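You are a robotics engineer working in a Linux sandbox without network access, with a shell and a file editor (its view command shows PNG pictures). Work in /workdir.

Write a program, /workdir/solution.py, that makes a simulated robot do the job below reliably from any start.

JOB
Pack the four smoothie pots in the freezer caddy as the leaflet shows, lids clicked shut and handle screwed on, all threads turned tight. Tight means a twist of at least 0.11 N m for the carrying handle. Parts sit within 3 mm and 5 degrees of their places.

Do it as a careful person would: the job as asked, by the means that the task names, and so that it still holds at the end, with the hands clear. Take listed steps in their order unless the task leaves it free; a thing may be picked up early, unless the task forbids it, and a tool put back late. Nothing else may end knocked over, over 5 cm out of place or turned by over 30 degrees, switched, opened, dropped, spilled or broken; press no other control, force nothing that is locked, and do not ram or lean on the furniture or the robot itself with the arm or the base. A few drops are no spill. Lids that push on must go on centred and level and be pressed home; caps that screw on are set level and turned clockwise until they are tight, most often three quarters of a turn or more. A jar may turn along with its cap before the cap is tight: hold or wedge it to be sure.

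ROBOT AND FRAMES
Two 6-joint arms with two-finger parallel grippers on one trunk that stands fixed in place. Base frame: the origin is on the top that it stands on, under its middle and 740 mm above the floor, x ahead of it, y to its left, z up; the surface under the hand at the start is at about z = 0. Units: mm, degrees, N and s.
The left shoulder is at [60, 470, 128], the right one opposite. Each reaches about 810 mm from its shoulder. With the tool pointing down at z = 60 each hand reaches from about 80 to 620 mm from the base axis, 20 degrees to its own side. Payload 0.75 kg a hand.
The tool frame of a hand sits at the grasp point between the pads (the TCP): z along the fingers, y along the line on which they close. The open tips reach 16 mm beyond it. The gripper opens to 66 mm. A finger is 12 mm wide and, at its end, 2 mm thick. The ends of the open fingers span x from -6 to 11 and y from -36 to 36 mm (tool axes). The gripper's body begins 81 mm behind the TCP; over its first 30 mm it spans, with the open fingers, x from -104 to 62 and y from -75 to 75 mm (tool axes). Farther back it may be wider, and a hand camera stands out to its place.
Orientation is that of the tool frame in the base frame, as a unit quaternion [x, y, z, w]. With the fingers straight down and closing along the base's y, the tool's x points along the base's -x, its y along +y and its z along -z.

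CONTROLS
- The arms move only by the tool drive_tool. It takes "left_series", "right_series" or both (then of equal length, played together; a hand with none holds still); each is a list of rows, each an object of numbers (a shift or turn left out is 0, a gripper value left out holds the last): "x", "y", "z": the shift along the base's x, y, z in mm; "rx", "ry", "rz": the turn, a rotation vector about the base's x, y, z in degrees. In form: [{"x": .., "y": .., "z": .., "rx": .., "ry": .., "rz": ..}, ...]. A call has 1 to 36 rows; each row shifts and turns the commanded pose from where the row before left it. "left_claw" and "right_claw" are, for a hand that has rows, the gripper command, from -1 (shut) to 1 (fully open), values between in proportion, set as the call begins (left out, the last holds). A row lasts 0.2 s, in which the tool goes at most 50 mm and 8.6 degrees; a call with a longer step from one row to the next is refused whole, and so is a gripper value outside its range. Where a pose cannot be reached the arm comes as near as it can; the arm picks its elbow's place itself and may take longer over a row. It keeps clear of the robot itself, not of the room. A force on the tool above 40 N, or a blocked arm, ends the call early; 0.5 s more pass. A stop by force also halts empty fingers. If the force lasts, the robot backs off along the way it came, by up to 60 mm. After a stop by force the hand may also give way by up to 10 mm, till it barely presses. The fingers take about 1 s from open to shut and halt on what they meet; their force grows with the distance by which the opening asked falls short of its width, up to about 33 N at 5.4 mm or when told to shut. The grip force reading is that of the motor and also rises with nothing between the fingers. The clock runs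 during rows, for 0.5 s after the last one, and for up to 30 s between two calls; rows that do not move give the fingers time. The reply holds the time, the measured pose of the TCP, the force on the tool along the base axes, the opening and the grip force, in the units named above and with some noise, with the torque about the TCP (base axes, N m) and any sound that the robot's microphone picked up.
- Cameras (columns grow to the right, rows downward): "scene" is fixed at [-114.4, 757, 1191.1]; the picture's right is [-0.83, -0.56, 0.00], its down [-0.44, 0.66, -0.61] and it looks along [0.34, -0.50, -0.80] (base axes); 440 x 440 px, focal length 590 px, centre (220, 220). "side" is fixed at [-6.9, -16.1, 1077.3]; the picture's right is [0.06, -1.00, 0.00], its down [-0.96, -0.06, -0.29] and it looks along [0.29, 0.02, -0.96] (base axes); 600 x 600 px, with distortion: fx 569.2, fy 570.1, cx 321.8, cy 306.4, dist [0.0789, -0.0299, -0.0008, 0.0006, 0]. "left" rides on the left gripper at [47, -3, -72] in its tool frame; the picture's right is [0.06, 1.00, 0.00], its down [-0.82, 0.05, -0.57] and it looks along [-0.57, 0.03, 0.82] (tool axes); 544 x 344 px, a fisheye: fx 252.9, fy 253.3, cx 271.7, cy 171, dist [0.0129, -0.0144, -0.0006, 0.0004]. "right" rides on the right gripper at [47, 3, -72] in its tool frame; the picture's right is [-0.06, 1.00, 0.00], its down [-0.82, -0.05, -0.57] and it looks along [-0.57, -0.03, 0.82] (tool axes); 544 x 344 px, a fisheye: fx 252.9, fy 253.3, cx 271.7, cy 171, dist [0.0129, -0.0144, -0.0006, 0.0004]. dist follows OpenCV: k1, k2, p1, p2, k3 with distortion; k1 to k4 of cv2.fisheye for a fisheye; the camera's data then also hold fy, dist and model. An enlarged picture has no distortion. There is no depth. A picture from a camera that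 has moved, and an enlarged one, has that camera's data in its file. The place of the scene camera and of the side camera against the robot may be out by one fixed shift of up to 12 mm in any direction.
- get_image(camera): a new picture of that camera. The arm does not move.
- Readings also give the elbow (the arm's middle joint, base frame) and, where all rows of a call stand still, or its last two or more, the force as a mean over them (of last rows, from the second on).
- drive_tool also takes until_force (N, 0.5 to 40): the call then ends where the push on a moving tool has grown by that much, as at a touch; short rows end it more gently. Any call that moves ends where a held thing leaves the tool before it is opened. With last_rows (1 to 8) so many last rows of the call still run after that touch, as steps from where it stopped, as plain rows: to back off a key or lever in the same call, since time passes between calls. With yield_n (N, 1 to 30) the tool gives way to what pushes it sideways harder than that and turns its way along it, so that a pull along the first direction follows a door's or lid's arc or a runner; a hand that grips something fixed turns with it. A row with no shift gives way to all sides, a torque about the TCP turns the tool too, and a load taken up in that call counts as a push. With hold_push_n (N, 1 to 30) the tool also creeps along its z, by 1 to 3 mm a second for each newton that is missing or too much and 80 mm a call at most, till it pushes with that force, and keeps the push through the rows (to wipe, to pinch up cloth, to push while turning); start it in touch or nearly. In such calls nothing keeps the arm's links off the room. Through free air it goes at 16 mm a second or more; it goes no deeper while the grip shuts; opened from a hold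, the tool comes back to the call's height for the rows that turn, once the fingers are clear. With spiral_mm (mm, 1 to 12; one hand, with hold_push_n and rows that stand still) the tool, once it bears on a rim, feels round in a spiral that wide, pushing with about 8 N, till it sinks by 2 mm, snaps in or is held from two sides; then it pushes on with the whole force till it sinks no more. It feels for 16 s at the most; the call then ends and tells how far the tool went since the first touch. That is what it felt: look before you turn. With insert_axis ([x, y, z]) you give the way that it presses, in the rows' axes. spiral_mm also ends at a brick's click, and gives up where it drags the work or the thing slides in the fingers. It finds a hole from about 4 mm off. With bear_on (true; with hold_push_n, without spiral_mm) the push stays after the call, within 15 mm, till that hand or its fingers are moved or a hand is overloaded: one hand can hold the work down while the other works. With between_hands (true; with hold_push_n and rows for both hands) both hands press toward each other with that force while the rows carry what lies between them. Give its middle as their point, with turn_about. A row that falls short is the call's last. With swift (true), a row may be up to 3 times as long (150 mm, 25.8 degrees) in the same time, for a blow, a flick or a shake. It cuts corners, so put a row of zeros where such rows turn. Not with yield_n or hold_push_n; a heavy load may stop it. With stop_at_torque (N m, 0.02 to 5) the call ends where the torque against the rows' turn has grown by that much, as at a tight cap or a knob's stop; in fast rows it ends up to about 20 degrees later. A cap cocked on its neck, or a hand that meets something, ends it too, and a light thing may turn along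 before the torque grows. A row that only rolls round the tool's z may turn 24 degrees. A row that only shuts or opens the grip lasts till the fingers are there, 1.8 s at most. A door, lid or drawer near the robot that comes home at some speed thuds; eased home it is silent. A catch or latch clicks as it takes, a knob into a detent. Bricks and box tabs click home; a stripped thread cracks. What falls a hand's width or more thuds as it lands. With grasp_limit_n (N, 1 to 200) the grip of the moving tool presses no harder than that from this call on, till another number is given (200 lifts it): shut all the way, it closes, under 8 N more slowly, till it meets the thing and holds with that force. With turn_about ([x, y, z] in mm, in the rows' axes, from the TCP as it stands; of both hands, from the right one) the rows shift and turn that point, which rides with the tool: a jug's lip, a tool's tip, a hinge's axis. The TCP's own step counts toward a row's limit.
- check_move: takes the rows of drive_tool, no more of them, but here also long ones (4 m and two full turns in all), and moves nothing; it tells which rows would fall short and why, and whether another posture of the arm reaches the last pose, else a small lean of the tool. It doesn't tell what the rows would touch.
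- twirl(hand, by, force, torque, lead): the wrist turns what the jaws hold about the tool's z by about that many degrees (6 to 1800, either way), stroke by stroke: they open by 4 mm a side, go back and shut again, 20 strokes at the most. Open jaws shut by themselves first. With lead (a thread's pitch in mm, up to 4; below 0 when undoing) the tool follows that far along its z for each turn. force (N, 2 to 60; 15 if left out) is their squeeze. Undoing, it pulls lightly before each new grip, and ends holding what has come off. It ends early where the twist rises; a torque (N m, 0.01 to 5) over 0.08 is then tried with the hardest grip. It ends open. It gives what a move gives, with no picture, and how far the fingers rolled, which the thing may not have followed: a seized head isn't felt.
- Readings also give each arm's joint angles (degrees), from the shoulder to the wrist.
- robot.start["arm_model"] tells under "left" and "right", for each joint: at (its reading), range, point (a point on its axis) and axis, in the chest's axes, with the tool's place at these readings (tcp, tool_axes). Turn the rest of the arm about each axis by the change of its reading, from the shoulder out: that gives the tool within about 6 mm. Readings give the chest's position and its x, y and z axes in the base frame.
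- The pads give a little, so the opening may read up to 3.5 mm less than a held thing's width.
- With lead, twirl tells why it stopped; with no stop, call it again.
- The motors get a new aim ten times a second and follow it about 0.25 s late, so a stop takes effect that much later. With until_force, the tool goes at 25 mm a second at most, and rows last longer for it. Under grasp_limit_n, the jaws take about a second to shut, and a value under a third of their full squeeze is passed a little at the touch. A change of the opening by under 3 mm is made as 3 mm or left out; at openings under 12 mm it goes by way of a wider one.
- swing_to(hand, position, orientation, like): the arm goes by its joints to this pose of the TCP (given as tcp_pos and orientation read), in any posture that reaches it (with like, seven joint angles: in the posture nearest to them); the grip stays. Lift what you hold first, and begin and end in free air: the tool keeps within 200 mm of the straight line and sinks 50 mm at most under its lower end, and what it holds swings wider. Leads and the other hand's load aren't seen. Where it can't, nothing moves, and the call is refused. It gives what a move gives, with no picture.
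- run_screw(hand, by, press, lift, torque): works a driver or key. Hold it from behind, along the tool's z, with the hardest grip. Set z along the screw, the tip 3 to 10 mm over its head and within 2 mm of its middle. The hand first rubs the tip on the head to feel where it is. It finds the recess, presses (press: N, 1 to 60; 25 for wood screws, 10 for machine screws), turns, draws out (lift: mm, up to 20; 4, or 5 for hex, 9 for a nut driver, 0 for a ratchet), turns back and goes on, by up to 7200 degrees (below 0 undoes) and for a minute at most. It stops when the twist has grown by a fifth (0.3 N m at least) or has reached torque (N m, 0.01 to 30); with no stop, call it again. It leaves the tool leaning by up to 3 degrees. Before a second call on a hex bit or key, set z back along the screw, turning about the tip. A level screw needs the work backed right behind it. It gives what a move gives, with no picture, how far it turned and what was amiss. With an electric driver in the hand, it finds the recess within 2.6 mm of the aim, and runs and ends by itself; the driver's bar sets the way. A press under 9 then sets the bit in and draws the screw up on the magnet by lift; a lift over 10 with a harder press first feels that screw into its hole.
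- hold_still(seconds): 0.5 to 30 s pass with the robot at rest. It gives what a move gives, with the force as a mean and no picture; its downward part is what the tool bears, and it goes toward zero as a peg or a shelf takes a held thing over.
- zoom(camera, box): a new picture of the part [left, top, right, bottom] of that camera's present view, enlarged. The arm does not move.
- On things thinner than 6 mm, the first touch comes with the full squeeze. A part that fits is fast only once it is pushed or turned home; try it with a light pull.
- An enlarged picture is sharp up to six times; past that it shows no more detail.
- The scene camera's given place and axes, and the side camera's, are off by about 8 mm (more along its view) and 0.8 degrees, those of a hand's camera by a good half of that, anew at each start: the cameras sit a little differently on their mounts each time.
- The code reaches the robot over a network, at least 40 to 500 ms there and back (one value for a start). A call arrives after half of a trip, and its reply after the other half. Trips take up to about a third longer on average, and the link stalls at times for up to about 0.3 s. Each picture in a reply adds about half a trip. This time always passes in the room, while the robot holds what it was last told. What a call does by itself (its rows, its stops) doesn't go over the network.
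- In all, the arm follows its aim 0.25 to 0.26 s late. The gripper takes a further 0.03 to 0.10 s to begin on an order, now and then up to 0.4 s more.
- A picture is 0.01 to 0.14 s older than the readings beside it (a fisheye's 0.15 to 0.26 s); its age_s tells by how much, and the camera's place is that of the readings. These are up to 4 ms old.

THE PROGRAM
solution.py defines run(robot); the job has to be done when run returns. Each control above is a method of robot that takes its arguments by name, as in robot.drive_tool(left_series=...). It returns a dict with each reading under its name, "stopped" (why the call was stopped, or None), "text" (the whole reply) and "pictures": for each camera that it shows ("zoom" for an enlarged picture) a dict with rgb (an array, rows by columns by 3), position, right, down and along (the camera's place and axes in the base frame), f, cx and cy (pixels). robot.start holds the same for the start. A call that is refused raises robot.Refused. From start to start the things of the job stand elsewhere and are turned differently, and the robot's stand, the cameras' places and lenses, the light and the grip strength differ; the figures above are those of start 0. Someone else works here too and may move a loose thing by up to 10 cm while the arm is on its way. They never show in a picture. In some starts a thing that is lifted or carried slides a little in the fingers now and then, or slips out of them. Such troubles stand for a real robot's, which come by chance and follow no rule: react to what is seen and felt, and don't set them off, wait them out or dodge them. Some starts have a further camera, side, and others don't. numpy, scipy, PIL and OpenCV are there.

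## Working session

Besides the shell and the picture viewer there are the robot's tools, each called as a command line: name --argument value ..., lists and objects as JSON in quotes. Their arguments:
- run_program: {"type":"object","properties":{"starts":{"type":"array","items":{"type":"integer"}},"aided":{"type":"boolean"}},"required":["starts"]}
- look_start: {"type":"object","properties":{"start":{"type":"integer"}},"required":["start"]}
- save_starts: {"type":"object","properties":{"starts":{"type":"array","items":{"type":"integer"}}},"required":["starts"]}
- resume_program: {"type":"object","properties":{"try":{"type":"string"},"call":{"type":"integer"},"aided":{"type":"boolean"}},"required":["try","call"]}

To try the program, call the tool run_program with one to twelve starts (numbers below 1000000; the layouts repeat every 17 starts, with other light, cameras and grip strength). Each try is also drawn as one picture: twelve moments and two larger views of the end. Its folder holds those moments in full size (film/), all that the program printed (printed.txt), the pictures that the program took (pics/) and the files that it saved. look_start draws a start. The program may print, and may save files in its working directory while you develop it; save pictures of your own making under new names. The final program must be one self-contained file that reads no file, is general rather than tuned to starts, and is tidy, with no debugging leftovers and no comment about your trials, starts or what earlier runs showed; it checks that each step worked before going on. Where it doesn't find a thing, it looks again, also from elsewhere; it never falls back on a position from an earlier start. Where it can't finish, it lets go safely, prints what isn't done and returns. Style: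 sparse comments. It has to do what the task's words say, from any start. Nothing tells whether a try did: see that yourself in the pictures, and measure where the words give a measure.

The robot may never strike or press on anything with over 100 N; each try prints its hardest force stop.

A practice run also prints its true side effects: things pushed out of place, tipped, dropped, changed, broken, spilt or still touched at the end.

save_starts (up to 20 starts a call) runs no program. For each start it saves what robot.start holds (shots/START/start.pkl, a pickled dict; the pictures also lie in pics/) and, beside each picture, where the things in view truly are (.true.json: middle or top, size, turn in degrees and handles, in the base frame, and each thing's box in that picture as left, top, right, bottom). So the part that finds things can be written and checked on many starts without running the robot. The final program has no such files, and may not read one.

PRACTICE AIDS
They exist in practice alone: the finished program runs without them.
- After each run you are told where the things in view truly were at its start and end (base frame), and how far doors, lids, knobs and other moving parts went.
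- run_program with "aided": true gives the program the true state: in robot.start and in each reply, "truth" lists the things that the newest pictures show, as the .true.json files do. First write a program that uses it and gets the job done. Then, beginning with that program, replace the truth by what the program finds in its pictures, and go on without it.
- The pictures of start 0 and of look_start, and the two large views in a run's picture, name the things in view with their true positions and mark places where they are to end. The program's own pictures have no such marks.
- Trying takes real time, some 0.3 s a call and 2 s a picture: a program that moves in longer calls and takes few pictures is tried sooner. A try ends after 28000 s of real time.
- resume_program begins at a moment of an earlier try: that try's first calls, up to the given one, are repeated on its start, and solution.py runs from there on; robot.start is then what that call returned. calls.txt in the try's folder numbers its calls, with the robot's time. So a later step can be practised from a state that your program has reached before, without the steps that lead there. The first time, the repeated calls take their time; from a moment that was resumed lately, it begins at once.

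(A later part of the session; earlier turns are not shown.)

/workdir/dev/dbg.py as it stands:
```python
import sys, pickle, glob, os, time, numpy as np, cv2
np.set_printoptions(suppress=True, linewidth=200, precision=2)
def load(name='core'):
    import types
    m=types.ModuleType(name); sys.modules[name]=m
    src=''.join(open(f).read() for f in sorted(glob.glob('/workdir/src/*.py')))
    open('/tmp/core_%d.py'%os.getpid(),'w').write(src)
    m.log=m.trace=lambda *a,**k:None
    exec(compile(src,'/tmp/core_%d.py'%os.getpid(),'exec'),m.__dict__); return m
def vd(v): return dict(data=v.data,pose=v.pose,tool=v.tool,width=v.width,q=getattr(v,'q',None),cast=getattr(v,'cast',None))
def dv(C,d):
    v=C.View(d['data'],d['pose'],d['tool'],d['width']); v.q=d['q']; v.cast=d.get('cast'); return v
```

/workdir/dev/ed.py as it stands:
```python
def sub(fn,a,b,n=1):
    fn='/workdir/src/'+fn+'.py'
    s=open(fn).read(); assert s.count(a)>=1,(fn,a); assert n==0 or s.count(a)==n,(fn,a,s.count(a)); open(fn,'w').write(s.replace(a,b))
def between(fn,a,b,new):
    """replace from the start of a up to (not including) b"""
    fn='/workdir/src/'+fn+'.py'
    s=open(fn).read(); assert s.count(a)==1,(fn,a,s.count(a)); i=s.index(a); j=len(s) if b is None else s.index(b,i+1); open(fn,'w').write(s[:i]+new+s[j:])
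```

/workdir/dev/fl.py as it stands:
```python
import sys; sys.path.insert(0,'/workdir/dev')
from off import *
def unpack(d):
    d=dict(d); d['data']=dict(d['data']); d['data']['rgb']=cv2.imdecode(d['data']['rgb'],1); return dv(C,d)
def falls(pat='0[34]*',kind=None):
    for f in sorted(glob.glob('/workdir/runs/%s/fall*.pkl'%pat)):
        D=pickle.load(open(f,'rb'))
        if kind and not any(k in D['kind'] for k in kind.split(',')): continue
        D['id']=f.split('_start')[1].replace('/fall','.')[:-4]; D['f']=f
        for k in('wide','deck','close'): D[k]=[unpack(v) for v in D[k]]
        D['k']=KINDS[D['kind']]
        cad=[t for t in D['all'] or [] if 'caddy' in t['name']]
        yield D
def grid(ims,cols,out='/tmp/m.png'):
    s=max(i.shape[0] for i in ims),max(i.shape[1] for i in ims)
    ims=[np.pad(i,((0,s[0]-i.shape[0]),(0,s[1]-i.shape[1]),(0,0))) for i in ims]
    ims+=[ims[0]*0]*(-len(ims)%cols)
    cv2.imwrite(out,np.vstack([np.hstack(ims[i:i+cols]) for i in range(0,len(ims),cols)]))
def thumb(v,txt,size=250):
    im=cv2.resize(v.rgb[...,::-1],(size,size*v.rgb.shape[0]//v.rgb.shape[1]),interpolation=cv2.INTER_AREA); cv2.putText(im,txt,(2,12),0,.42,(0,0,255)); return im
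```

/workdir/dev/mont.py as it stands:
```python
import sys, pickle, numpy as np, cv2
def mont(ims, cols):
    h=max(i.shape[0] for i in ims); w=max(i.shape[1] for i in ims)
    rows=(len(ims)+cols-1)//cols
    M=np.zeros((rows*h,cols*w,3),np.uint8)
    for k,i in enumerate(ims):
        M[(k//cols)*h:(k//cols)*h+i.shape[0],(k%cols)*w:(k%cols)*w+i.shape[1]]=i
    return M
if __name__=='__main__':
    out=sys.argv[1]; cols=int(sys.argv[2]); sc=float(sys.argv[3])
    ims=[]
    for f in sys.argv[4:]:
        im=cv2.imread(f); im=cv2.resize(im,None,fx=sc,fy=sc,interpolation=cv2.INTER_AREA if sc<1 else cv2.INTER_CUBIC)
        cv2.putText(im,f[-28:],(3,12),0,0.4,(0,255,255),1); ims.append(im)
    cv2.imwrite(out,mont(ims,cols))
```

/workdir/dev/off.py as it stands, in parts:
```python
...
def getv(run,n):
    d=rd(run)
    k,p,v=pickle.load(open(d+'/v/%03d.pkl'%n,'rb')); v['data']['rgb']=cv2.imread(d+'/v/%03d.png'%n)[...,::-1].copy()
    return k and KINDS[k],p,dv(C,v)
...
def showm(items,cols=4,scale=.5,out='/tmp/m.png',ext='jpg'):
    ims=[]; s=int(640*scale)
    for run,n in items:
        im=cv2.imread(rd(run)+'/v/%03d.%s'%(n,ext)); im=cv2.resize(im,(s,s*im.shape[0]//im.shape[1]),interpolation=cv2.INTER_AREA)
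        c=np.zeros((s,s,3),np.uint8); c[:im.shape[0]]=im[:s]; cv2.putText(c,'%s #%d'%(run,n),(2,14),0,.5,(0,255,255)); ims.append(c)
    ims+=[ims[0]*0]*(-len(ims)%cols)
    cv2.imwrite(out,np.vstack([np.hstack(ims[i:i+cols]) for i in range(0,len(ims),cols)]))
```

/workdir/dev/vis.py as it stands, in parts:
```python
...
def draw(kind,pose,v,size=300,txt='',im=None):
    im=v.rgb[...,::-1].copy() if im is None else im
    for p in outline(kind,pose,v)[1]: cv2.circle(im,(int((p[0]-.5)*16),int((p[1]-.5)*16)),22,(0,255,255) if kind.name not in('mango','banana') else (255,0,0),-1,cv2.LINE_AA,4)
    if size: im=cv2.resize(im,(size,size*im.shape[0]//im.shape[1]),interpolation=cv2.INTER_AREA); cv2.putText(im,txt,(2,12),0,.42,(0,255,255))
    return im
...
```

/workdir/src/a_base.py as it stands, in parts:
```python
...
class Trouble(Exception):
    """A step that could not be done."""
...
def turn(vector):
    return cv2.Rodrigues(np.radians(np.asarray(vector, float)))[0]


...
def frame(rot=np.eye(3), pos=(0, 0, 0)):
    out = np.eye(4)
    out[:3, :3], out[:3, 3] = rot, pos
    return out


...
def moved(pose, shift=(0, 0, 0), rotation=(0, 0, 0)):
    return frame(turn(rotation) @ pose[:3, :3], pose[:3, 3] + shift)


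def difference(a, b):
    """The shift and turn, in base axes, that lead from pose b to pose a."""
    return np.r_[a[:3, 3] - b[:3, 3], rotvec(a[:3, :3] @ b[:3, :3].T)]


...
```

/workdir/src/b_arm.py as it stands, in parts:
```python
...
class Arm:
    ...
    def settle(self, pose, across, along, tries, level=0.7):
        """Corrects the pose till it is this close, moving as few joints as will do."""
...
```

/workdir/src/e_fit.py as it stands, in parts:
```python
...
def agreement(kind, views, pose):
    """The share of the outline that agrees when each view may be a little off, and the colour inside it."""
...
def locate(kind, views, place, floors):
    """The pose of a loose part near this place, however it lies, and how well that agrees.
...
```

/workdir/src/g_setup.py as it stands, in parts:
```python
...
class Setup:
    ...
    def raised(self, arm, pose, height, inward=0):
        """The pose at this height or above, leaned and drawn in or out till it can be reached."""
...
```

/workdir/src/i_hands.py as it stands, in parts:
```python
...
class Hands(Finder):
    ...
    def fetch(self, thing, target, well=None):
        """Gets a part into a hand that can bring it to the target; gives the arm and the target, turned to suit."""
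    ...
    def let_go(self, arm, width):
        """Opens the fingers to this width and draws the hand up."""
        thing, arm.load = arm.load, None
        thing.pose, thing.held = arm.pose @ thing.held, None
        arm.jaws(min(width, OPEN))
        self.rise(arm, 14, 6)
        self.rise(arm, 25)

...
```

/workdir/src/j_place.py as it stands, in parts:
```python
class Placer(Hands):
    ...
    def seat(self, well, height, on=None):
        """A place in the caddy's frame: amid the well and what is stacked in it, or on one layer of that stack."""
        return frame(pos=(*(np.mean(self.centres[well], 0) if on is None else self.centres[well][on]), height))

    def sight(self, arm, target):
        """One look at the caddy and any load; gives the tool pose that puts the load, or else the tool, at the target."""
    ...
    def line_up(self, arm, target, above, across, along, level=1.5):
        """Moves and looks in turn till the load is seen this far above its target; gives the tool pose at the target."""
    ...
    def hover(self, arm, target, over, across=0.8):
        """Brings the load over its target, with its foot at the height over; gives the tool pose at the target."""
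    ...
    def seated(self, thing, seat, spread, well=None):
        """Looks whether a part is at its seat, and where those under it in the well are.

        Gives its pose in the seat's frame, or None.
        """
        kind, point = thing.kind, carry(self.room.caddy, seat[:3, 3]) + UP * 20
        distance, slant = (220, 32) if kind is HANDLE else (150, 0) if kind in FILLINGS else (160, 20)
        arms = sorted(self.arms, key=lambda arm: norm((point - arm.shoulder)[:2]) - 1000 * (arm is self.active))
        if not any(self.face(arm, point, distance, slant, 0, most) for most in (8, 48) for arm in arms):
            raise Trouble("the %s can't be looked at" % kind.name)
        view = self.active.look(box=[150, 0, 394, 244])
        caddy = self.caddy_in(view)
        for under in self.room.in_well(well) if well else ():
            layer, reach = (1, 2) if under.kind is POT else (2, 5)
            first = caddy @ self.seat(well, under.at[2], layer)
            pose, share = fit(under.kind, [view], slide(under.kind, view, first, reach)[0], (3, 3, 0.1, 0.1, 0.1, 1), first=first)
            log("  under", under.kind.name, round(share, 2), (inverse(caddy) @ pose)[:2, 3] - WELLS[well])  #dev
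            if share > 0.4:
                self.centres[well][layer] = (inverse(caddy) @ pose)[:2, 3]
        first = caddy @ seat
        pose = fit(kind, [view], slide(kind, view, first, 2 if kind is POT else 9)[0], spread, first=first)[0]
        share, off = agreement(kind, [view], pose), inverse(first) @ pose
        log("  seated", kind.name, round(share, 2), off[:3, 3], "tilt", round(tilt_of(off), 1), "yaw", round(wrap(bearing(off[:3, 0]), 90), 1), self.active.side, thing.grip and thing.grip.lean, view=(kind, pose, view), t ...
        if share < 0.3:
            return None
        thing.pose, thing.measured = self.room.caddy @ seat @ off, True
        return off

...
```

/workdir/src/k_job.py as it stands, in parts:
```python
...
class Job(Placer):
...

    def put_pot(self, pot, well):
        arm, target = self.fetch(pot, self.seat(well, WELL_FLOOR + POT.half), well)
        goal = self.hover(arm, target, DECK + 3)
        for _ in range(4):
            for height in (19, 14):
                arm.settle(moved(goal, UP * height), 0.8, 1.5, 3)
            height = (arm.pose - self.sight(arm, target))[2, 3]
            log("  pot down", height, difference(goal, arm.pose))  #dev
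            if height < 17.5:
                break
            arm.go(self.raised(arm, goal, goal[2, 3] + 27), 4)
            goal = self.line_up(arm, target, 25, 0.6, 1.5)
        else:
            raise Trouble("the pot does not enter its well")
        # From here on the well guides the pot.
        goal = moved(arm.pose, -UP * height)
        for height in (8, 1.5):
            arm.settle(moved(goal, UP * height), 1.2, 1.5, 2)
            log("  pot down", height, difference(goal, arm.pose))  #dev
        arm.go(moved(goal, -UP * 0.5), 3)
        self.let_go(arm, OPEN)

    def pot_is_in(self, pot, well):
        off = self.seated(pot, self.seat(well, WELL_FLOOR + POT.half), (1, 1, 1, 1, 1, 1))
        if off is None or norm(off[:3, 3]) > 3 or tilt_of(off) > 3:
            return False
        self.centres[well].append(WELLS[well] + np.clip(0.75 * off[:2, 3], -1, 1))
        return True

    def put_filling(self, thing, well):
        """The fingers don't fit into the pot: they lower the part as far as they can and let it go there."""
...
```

```bash
cd /workdir; grep -h "pot down" runs/03[4-8]_*/out.txt | sed 's/[][]//g' | awk '{printf "%s %s %s %s | ", $4,$5,$6,$7; if ($4=="1.5") print ""}' | cut -c1-150 | tail -70
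```

```text
13.942159918482801 0.58 0.14 -13.64 | 8 -0.25 -0.59 -8.44 | 1.5 -0.23 -0.25 -2.08 | 
22.907868790217137 -0.16 0.67 -23.54 | 22.023559539969412 -0.08 1.1 -21.59 | 15.767785186204364 0.37 0.54 -15.77 | 8 -1.12 0.26 -9.1 | 1.5 -0.67 0.15 
15.544745460804279 -0.53 0.16 -15.5 | 8 -0.35 -0.14 -7.4 | 1.5 -0.36 -0.02 -0.79 | 
13.887062859946965 -0.2 -0.1 -13.56 | 8 0.01 0.47 -9.24 | 1.5 0.73 0.23 -4.87 | 
14.28265318375179 -0.06 -0.29 -14.32 | 8 0.7 -0.14 -5.58 | 1.5 -0.48 0.54 -0.68 | 
15.783063766962968 -0.29 0.18 -15.4 | 8 0.36 0.02 -8.83 | 1.5 0.53 0.3 -0.76 | 
14.042177303501589 -0.43 0.35 -14.02 | 8 0.19 -0.75 -8.88 | 1.5 -0.02 -0.16 -1.8 | 
18.044881277141542 -0.46 0.92 -19.76 | 15.345857939716595 -0.94 0.61 -15.51 | 8 0.74 -0.5 -5.55 | 1.5 0.52 -0.57 -1.54 | 
14.88170169086915 -0.76 -0.12 -14.58 | 8 -0.63 0.9 -8.1 | 1.5 -0.23 -0.01 -2.19 | 
14.042155674215849 -0.42 0.58 -14.35 | 8 -0.03 -0.44 -8.14 | 1.5 -0.44 -0.46 -1.9 | 
13.672392137634418 -0.37 -0.44 -13.45 | 8 0.28 -0.05 -8.95 | 1.5 0.6 -0.93 -0.77 | 
15.295308233835897 0.6 0.66 -15.34 | 8 -0.5 -0.56 -7.56 | 1.5 -1.11 1.14 -3.19 | 
15.035932285735043 0.08 -0.09 -15.19 | 8 -0.55 0.02 -9.62 | 1.5 0.2 -0.05 -0.83 | 
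14.300238926426545 -0.18 -0.25 -14.47 | 8 -0.12 0.29 -6.89 | 1.5 0.28 -0.45 -0.4 | 
14.653344948209224 -0.32 0.04 -14.91 | 8 0. 0.23 -8.04 | 1.5 0.47 0.8 -1.89 | 
13.647306203820406 -0.84 0.36 -13.39 | 8 0.3 0.35 -6.2 | 1.5 0.17 0.55 -2.75 | 
13.60601468476537 0.1 -0.12 -13.62 | 8 -0.42 1.75 -6.25 | 1.5 -0.43 0.81 -5.03 | 
13.329014250189815 0.12 0.53 -13.15 | 8 0.63 0.21 -7.58 | 1.5 -0.25 0.42 -0.53 | 
15.578020961643745 -0.1 0.69 -15.5 | 8 0.71 0.19 -8.47 | 1.5 0.95 -0.41 -0.26 | 
13.5467005922618 0.52 -0.47 -14.35 | 8 -0.19 0.5 -7.71 | 1.5 -0.28 0.77 -1.1 | 
15.45536439084185 1.11 -0.49 -15.19 | 8 0.46 0.16 -13.95 | 1.5 1.9 -1.03 -4.11 | 
13.401754602699611 -0.34 0.19 -13.44 | 8 -0.57 -0.44 -9.24 | 1.5 -0.69 -0.66 -1.39 | 
14.567425638857145 0.16 0.68 -14.73 | 8 -0.65 -0.54 -8.96 | 1.5 -0.46 -0.99 0.12 | 
14.533122866965854 -0.58 0.7 -14.81 | 8 -0.49 -0.8 -8.54 | 1.5 -0.07 -0.54 -2.31 | 
14.189838593753493 1. -0.43 -14.39 | 8 -1.35 0.23 -9.21 | 1.5 -1.11 -0.13 -0.5 | 
15.256727287384976 0.82 -0.36 -15.3 | 8 -0.65 0.45 -9.12 | 1.5 -0.55 0.54 -2.86 | 
15.4554178240287 0.95 -0.07 -15.08 | 8 -0.78 0.44 -9.89 | 1.5 -0.72 0.74 -1.54 | 
14.058709537999817 -0.31 -0.29 -14.28 | 8 -0.06 -0.15 -8.28 | 1.5 -0.17 0.57 -2.71 | 
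15.346985502914052 0.96 -0.34 -15.39 | 8 0.4 -0.23 -6.62 | 1.5 0.23 0.85 -1.54 | 
14.584093834184756 -0.45 -0.29 -14.41 | 8 0.34 0.07 -9.36 | 1.5 0.83 -0.11 -1.61 | 
13.800543652098582 0.12 0.74 -14.33 | 8 -0.52 -0.06 -6.93 | 1.5 -0.19 -0.73 -0.45 | 
13.88310868736589 0.23 -0.51 -14.34 | 8 0.11 -0.06 -9.29 | 1.5 -0.08 0.29 -1.95 | 
12.866283303598237 0. -0.39 -12.94 | 8 0.2 0. -8.56 | 1.5 0.15 -0.18 -2.05 | 
13.967913784119574 0.22 0. -14.15 | 8 0.23 0.11 -6.91 | 1.5 0.28 0.28 -3.75 | 
15.233662178866354 0.5 -0.75 -14.76 | 8 -0.45 0.38 -8.71 | 1.5 -0.27 0.1 -2.76 | 
13.019692101294325 0.39 -0.63 -13.03 | 8 -0.03 0.24 -9.06 | 1.5 0.9 -0.27 -1.25 | 
13.395118551145273 0.34 -0.84 -12.69 | 8 0.17 0.08 -6.46 | 1.5 0.05 0.15 -1.61 | 
14.566409392233965 -0.39 -0.8 -14.86 | 8 -0. 0.54 -9.42 | 1.5 -0.49 0.78 -2.56 | 
15.550568047308019 -0.02 1.81 -15.75 | 8 -0.28 2.06 -13.96 | 1.5 -0.49 3.71 -11.46 | 
14.93598976443046 0.28 -0.32 -15.24 | 8 -0.41 -0.03 -8.64 | 1.5 -0.31 -0.38 -2.33 | 
17.45864357105893 -0.64 -0.91 -17.53 | 8 0.23 1.24 -16.08 | 1.5 0.66 -0.23 -8.35 | 
14.41351719490045 -0. 0.14 -14.4 | 8 -0.6 0.62 -8.96 | 1.5 -0.19 0.35 -1.82 | 
14.518058277692958 -0.05 0.12 -14.49 | 8 -0.2 -0.36 -8.19 | 1.5 0.13 -0.46 -1.44 | 
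14.662286518992559 0.01 -0.19 -14.8 | 8 0.32 0.08 -8.29 | 1.5 0.36 -0.08 -1.46 | 
14.422722981438014 0.49 -0.43 -14.77 | 8 0.57 0.15 -8.47 | 1.5 0.57 0.34 -0.15 | 
15.26126187441156 0.5 -0.26 -15.62 | 8 -0.47 -0.32 -8.78 | 1.5 -0.14 -0.27 -1.76 | 
12.462397360024383 0.95 -0.49 -13.19 | 8 0.06 -0.71 -8.21 | 1.5 0.05 -0.27 -2.49 | 
12.991767593538654 -0.02 0.38 -13.15 | 8 -0.3 -0.5 -8.35 | 1.5 -0.26 -0.28 -0.84 | 
14.883856097166884 -0.16 0.49 -14.27 | 8 -0.01 -0.71 -8.38 | 1.5 0.03 -0.88 -0.45 | 
15.254934226813205 -0.72 0.25 -15.55 | 8 0.15 -0.12 -9.23 | 1.5 0.42 -0.22 -2.43 | 
14.747630621489833 -0.02 -0.37 -15.39 | 8 0.61 0.1 -8.62 | 1.5 -0.17 0.47 -0.9 | 
14.015828328480495 -0.29 0.23 -14.96 | 8 -0.29 0.33 -6.61 | 1.5 -0.31 0.12 -0.22 | 
14.204045233045065 0.25 0.06 -14.17 | 8 -0.71 0.59 -9.24 | 1.5 -0.24 -0.03 -0.28 | 
```

```bash
cd /workdir/dev && python -c "
from off import *
showm([((38,25),27),((38,25),28),((38,35),20),((38,35),21),((38,35),40),((38,35),41)],3,.75)"
```

```text
(no output)
```

View /tmp/m.png

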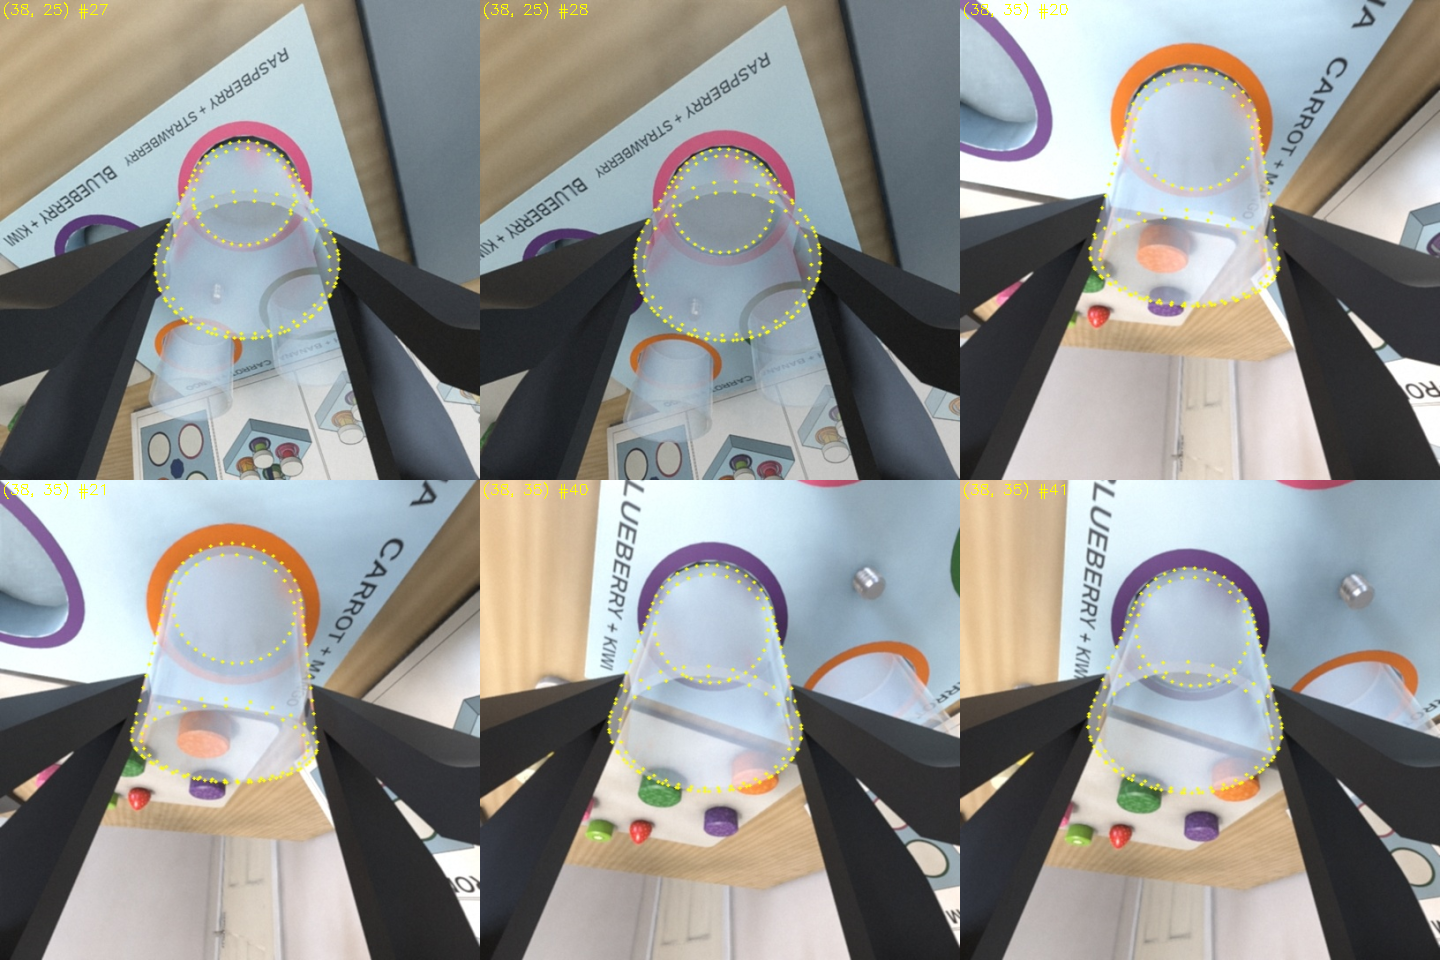

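```bash
cd /workdir/dev && python - <<'E'
from ed import *
between('k_job','    def put_pot(','    def pot_is_in','''    def put_pot(self, pot, well):
        arm, target = self.fetch(pot, self.seat(well, WELL_FLOOR + POT.half), well)
        goal = self.hover(arm, target, DECK + 3)
        for _ in range(4):
            if self.sink(arm, target, goal):
                return self.let_go(arm, OPEN)
            arm.go(self.raised(arm, arm.pose, goal[2, 3] + 27), 4)
            goal = self.line_up(arm, target, 25, 0.6, 1.5)
        raise Trouble("the pot does not enter its well")

    def sink(self, arm, target, goal):
        """Lowers a pot into its well; tells whether it went down without catching."""
        for height in (19, 14):
            arm.settle(moved(goal, UP * height), 0.8, 1.5, 3)
        height = (arm.pose - self.sight(arm, target))[2, 3]
        log("  pot down", height, difference(goal, arm.pose))  #dev
        if height > 17:
            return False
        # From here on the well guides the pot.
        goal = moved(arm.pose, -UP * height)
        arm.settle(moved(goal, UP * 8), 1.2, 1.5, 2)
        log("  pot down", 8, difference(goal, arm.pose))  #dev
        if (arm.pose - goal)[2, 3] > 11.5:
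            return False
        arm.settle(moved(goal, UP * 1.5), 1.2, 1.5, 2)
        log("  pot down", 1.5, difference(goal, arm.pose))  #dev
        arm.go(moved(goal, -UP * 0.5), 3)
        return True

''')
E
cd ..; grep -h "seated pot" runs/03[0-8]_*/out.txt | awk '{print $4}' | sort -n | uniq -c | awk '{printf "%s:%s ",$2,$1}'; echo; grep -H "seated pot 0.[23]" runs/03[0-8]_*/out.txt | cut -c1-150
```

```text
0.18:3 0.19:1 0.22:1 0.25:1 0.3:2 0.5:1 0.52:1 0.54:1 0.55:2 0.56:2 0.57:1 0.58:4 0.59:3 0.6:5 0.61:4 0.62:8 0.63:4 0.64:7 0.65:2 0.66:6 0.67:5 0.68:6 0.69:2 0.7:2 0.71:4 0.72:2 0.73:2 0.74:1 0.76:1 
runs/036_start0/out.txt: 127   seated pot 0.22 [-1.35 -0.81 -0.03] tilt 0.8 yaw 0.0 right 8 #13
runs/038_start35/out.txt: 275   seated pot 0.25 [-0.66 -1.42 -1.32] tilt 0.6 yaw -0.0 left 16 #42
runs/038_start35/out.txt: 283   seated pot 0.3 [-0.77 -1.98 -0.38] tilt 0.7 yaw 0.0 left 16 #43
runs/038_start35/out.txt: 363   seated pot 0.3 [-0.99 -2.17 -0.22] tilt 0.7 yaw 0.0 left 16 #54
```

```bash
cd /workdir/dev && python - <<'E'
from ed import *
sub('j_place','''        if share < 0.3:
            return None''','''        if share < (0.4 if kind is POT else 0.3):
            return None''')
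E
cat falls.py; grep -n "pot" ../runs/038_start24/out.txt | sed -n 10,50p | cut -c1-170; cat > t1.py <<'E'
from fl import *
ims=[]
for D in falls(kind='pot'):
    t=D['truth']; print(D['id'],t and (np.round(t['centre']),t.get('tilt')),len(D['wide']),len(D['deck']),len(D['close']))
    if D['id'] in('48.03','49.01','48.02'):
        ims+=[thumb(v,D['id'],400) for v in D['close'][:3]]
ims+=[thumb(getv((38,24),n)[2],str(n),400) for n in (21,)]
grid(ims,4)
E
python t1.py
```

```text
import sys; sys.path.insert(0,'/workdir/dev')
from exp import *
def pack(v):
    d=vd(v); d['data']=dict(d['data']); d['data']['rgb']=cv2.imencode('.png',v.rgb)[1]; return d
def same(t,k): return t['name']=='freezer pot' if k is POT else k.name in t['name']
def collect(robot):
    seed=int(abs(robot.start['left_tcp_pos'][0]*10+robot.start['left_tcp_pos'][1]*1000)); rng=np.random.default_rng(seed)
    J=Job(Counted(robot)); J.persist(J.calibrate); J.persist(J.take_stock); room=J.room
    save(J,'s02.pkl',2)
    things=[t for t in room.things if t.kind is POT]; rest=[t for t in room.things if t.kind not in(POT,HANDLE,MANGO)]; rng.shuffle(rest)
    for n,thing in enumerate(things+rest[:8]):
        try:
            k=thing.kind
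            if not J.inspect(thing): continue
            opts=[(J.pick_strain(g,thing,thing.pose),g) for g in (Grip(a,k,l) for a in J.arms for l in(0,16,32))]
            (s,pose),g=min(opts,key=lambda o:o[0][0]+o[1].lean/10)
            if s==np.inf: continue
            J.pick(g,thing,pose); arm=g.arm
            mode=rng.choice(['well','caddy','tumble'],p=[.3,.35,.35] if k is POT else [0,.35,.65])
            for _ in range(200):
                if mode=='well':
                    w=list(WELLS.values())[rng.integers(4)]; at=carry(room.caddy,np.r_[w+yawed(rng.uniform(0,360))[:2,0]*rng.uniform(2.5,12),DECK+31+rng.uniform(4,12)]); tool=arm.posed(at,0,g.lean)
                elif mode=='caddy':
                    at=carry(room.caddy,np.r_[rng.uniform(-105,105,2),rng.uniform(95,125)]); tool=arm.posed(at,0,g.lean)
                else:
                    at=np.r_[arm.shoulder[:2]+yawed(arm.sign*rng.uniform(-80,-10))[:2,0]*rng.uniform(250,430),rng.uniform(70,130)]
                    tool=arm.posed(at,rng.uniform(-180,180),rng.uniform(35,60)*rng.choice([-1,1]))
                    if at[0]>room.leaflet[0]-90 or at[0]<120: continue
                tool[:3,3]=at-tool[:3,:3]@thing.held[:3,3]
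                pts=np.r_[carry(tool,hand_points(66)),carry(tool@thing.held,k.cloud)]
                if arm.solve(tool) is not None and room.gap(pts,[thing])>2 and pts[:,2].min()>15: break
            else: raise Trouble('no place')
            J.travel(arm,J.raised(arm,tool,tool[2,3]+30)); arm.go(tool,10)
            arm.load=None; thing.held=None; thing.assume(at[:2]); arm.jaws(66); arm.drive([STILL]*10); J.rise(arm,40)
            last=at*[1,1,0]; a=J.nearest(last); out=unit((last-a.shoulder)*[1,1,0]); T={}
            def note():
                for t in TRUTH[0] or []:
                    if same(t,k) and all(norm((t['centre']-o.at)[:2])>14 for o in room.things if o.kind is k and o is not thing): T[0]=t
            wide=[]
            for way in (60,180,300):
                wide+=J.wide_views(a,[last+yawed(way)@out*70]); note()
            centre=room.caddy[:3,3]+UP*50; deck=[]
            if room.on_caddy(last,40):
                b=J.nearest(centre)
                for slant,yaw in ((8,0),(28,50),(28,-50)):
                    if J.face(b,centre,240,slant,yaw): deck.append(b.look(box=[140,0,404,264])); note()
            cad=[t for t in TRUTH[0] or [] if 'caddy' in t['name']]
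            if not T: P('lost',k.name,mode,at); thing.assume(np.array([-300,0.])); continue
            t=T[0]; c=np.array(t['centre'],float); thing.assume(c+np.r_[rng.normal(0,4,2),0]); a=J.nearest(c); close=[]
            for d,s,y in((200,22,-35),(150,36,35),(190,9,-35),(170,30,120)):
                if J.face(a,thing.at,d,s,y): close.append(J.look_at(a,thing,18)); note()
            t=T[0]; thing.assume(np.array(t['centre'],float)); thing.pose=thing.pose@frame(turn([0,0 if t['tilt']<20 else 50,0]))
            P('FALL',k.name,mode,at,t)
            pickle.dump(dict(kind=k.name,mode=mode,at=at,truth=t,all=TRUTH[0],caddy=room.caddy,wide=[pack(v) for v in wide],deck=[pack(v) for v in deck],close=[pack(v) for v in close],others=[(o.kind.name,o.pose) for o in room.things if o is not thing]),open('fall%02d.pkl'%n,'wb'))
        except Trouble as e:
            P('TROUBLE',e)
            try: J.recover()
            except Trouble: pass
    save(J,'end.pkl',2)
14:  90 plan pot direct 1.8878579683748835 ('left', 16) relay inf False
34: 117   pot down 13.329014250189815 [  0.12   0.53 -13.15  -0.49   0.43  -0.35]
35: 118   pot down 8 [ 0.63  0.21 -7.58 -0.33 -0.15  0.04]
36: 120   pot down 1.5 [-0.25  0.42 -0.53 -0.34  0.21  0.13]
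38: 127   seated pot 0.57 [-0.12  0.41 -0.08] tilt 0.1 yaw -0.1 left 16 #15
39: 127 === STEP 3 pot in the orange well t=238 real 292
40: 129   inspect pot 0.9 [354.16 132.34  37.84] tilt 0.1 #16
41: 131   inspect pot 0.85 [354.24 132.02  38.12] tilt 0.2 #17
42: 131 plan pot direct 3.71308569240444 ('right', 32) relay inf False
49: 153   inspect pot 0.21 [355.39 126.1   40.18] tilt 13.3 #20
50: 159 search pot on_top [(array([313., 113.]), 0.46), (array([211., 181.]), 0.44), (array([321., 177.]), 0.44)]
51: 161   inspect pot 0.41 [304.83 107.93  38.58] tilt 90.1 #21
52: 163   inspect pot 0.22 [207.76 183.38  36.96] tilt 93.1 #22
53: 165   inspect pot 0.29 [318.2  174.46  24.47] tilt 90.5 #23
54: 165 search pot on_deck [(array([415., -95.,  45.]), 1), (array([337.,   2.,  45.]), 1), (array([328., -86.,  45.]), 1)]
55: 168   inspect pot 0.5 [418.57 -94.42  48.9 ] tilt 40.6 #24
56: 170   inspect pot 0.32 [423.19 -94.53  55.49] tilt 18.7 #25
57: 173   inspect pot 0.43 [336.1   -1.15  48.17] tilt 39.9 #26
58: 176   inspect pot 0.52 [331.13 -85.16  49.26] tilt 42.2 #27
59: 178   inspect pot 0.34 [331.3  -85.69  49.21] tilt 42.2 #28
60: 223 search pot on_top [(array([-64., -96.]), 0.58), (array([-66., -50.]), 0.44), (array([514., 566.]), 0.44)]
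61: 228   inspect pot 0.22 [-68.05 -95.19  29.32] tilt 90.3 #29
62: 230   inspect pot 0.3 [-59.04 -49.8   28.46] tilt 90.5 #30
63: 235   inspect pot 0.3 [512.54 560.05  35.29] tilt 7.1 #31
64: 235 TROUBLE the pot was not found
66: 243   inspect pot 0.21 [353.55 126.71  41.25] tilt 10.8 #32
67: 249 search pot on_top [(array([313., 113.]), 0.44), (array([323., 173.]), 0.42), (array([211., 183.]), 0.4)]
68: 251   inspect pot 0.42 [304.97 107.41  36.37] tilt 90.3 #33
69: 253   inspect pot 0.28 [318.35 176.25  34.78] tilt 90.7 #34
70: 255   inspect pot 0.21 [209.29 180.68  28.77] tilt 89.8 #35
71: 255 search pot on_deck [(array([415., -95.,  45.]), 1), (array([337.,   2.,  45.]), 1), (array([327., -86.,  45.]), 1)]
72: 258   inspect pot 0.44 [418.22 -94.62  47.17] tilt 39.1 #36
73: 261   inspect pot 0.45 [330.61   3.9   42.25] tilt 79.2 #37
74: 264   inspect pot 0.52 [330.99 -85.31  49.55] tilt 41.8 #38
75: 266   inspect pot 0.35 [331.11 -85.59  49.73] tilt 42.0 #39
76: 311 search pot on_top [(array([ -62., -100.]), 0.62), (array([ 446., -196.]), 0.45), (array([516., 568.]), 0.44)]
77: 316   inspect pot 0.24 [ -60.89 -100.05   28.11] tilt 89.1 #40
78: 320   inspect pot 0.33 [ 441.98 -195.46   33.07] tilt 90.6 #41
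79: 323   inspect pot 0.3 [515.43 558.34  32.23] tilt 1.8 #42
80: 323 TROUBLE the pot was not found
82: 331   inspect pot 0.24 [351.59 125.81  40.65] tilt 15.9 #43
38.01 (array([274., 270.,  39.]), 0) 3 3 4
38.02 (array([309., 212.,  39.]), 0) 3 3 4
39.00 (array([132., 224.,  31.]), 0) 3 0 4
39.01 (array([242., 370.,  39.]), 0) 3 0 4
39.02 (array([164., -25.,  56.]), 46) 3 3 4
39.03 (array([ 287., 1318., -713.]), 90) 3 0 0
48.00 (array([317.,  45.,  56.]), 25) 3 3 4
48.01 (array([282., 324.,  39.]), 0) 3 0 4
48.02 (array([422.,  77.,  67.]), 0) 3 3 4
48.03 (array([178., 100.,  27.]), 90) 3 3 4
49.00 (array([245.,  72.,  67.]), 0) 3 3 4
49.01 (array([261., -51.,  56.]), 42) 3 3 4
49.02 (array([348.,  47.,  56.]), 40) 3 3 4
49.03 (array([342.,  -8.,  67.]), 0) 3 3 4
50.00 (array([399.,   6.,  56.]), 49) 3 3 4
50.01 (array([391., 120.,  67.]), 0) 3 3 4
50.02 (array([304.,  -3.,  56.]), 36) 3 3 4
50.03 (array([362.,  66.,  74.]), 21) 3 3 4
```

View /tmp/m.png

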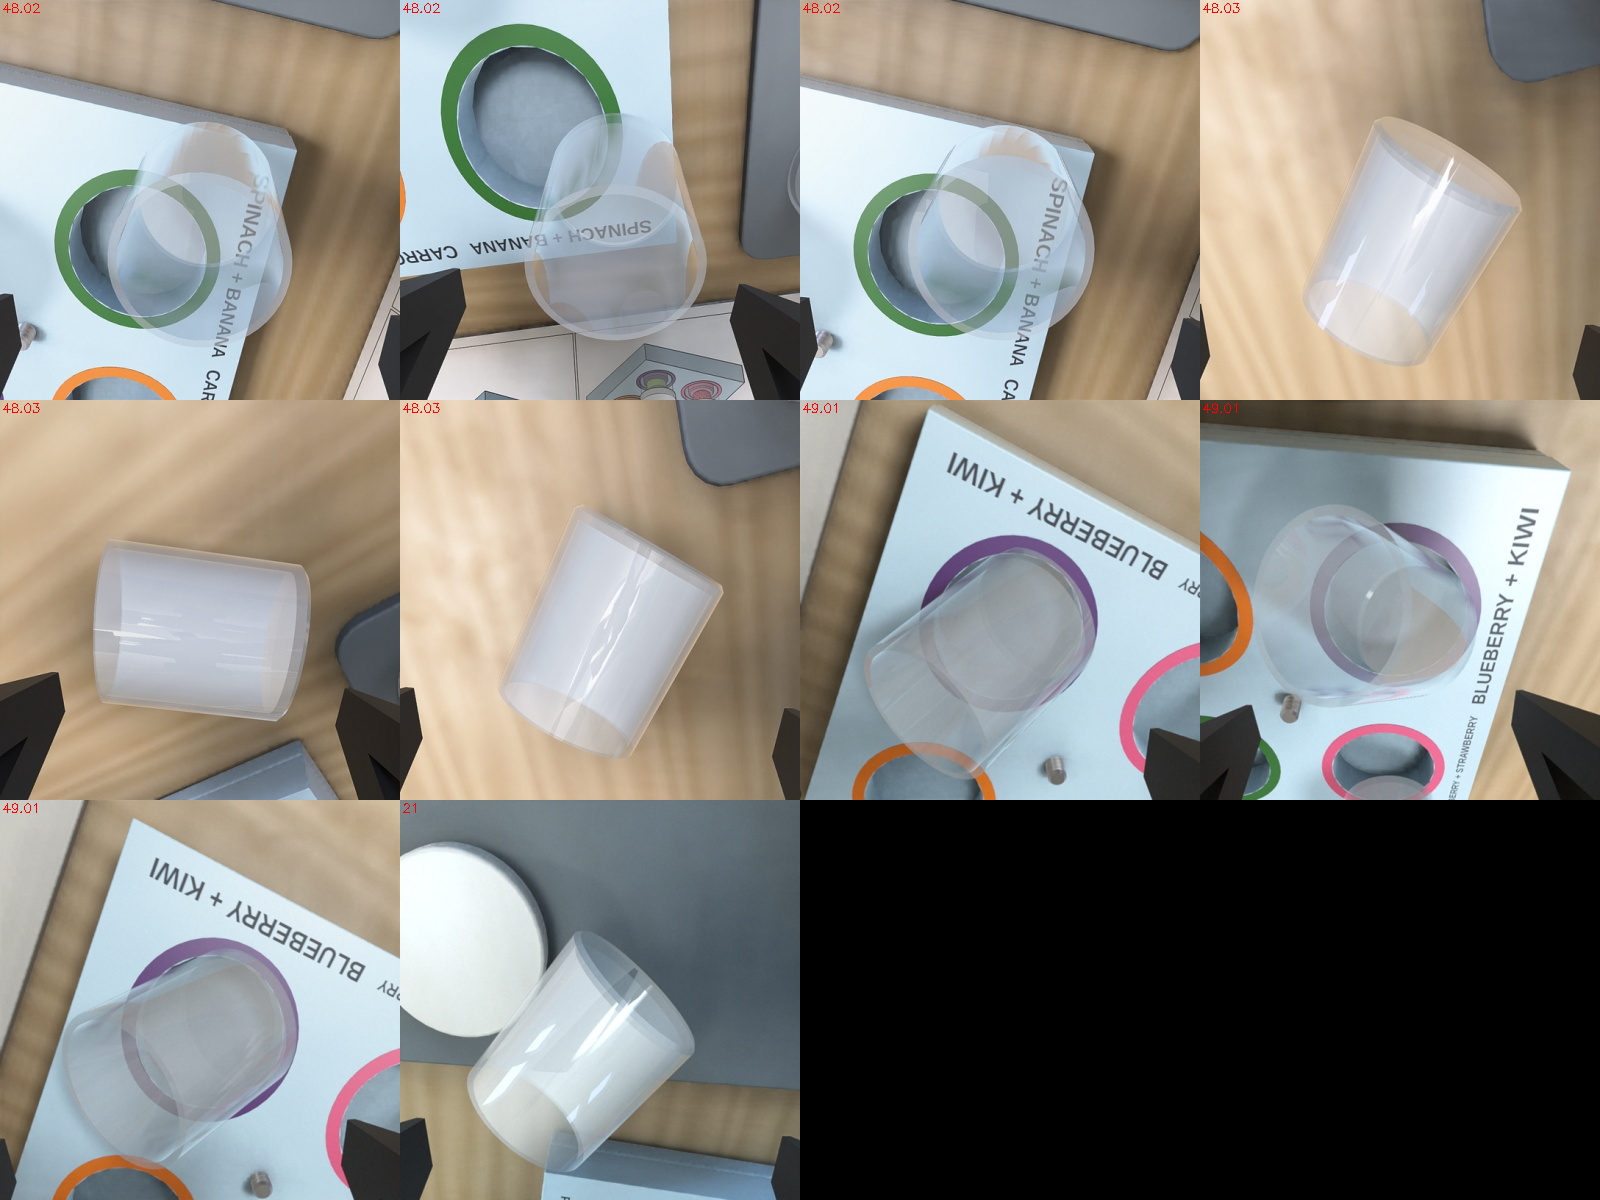

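```bash
cd /workdir/dev && cat vis.py | head -60; cat > t1.py <<'E'
from fl import *
D=[d for d in falls(kind='pot') if d['id']=='48.03'][0]
print(D['truth'])
ims=[]
c=np.array(D['truth']['centre'],float)
for views,c in ((D['close'][:2],c),([getv((38,24),21)[2],getv((38,24),33)[2]],np.array([302,104,34.]))):
    p,s=locate(POT,views,c,(0,8)); print(p[:3,3],p[:3,2],s)
    for flip in (0,180):
        q=p@frame(turn([flip,0,0])); q=fit(POT,views,q)[0]
        print(flip,q[:3,3],[agreement(POT,[v],q) for v in views])
        ims+=[cv2.resize(draw(POT,q,v,None),(500,500)) for v in views[:1]]
grid(ims,2)
E
python t1.py
```

```text
import sys; sys.path.insert(0,'/workdir/dev')
from dbg import *
from mont import mont
C=load(); globals().update({k:v for k,v in C.__dict__.items() if not k.startswith('__')})
KINDS={k.name:k for k in [POT,LID,HANDLE,*BLOCKS.values(),*FRUIT.values()]}
def draw(kind,pose,v,size=300,txt='',im=None):
    im=v.rgb[...,::-1].copy() if im is None else im
    for p in outline(kind,pose,v)[1]: cv2.circle(im,(int((p[0]-.5)*16),int((p[1]-.5)*16)),22,(0,255,255) if kind.name not in('mango','banana') else (255,0,0),-1,cv2.LINE_AA,4)
    if size: im=cv2.resize(im,(size,size*im.shape[0]//im.shape[1]),interpolation=cv2.INTER_AREA); cv2.putText(im,txt,(2,12),0,.42,(0,255,255))
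    return im
def datasets():
    for f in sorted(glob.glob('/workdir/runs/01[01]_start*/data.pkl')): yield f.split('_start')[1].split('/')[0],pickle.load(open(f,'rb'))
def truth_of(D,name,at):
    T=[t for t in D['truth'] if name in t['name'] and not(name=='pot' and 'lid' in t['name']) and norm((t['centre']+D['shift']-at)[:2])<20]
    return T[0] if T else None
{'name': 'freezer pot', 'centre': [178.0, 100.0, 27.0], 'size': [53.0, 53.0, 62.0], 'yaw': -41.0, 'tilt': 90, 'foot_top_z': [-4.0, 58.0]}
[181.36  98.28  27.2 ] [0.65 0.76 0.  ] 0.47820654096695836
0 [181.4   98.25  27.24] [0.4996777471011537, 0.5216329002797567]
180 [181.81  98.51  26.85] [0.6553297374246704, 0.6164374294472974]
[305.37 106.74  35.68] [0.61 0.79 0.  ] 0.40794194934905237
0 [305.   106.78  35.16] [0.4538438405883383, 0.4581528617294183]
180 [305.38 106.93  34.24] [0.6492876697717979, 0.6686005869306417]
```

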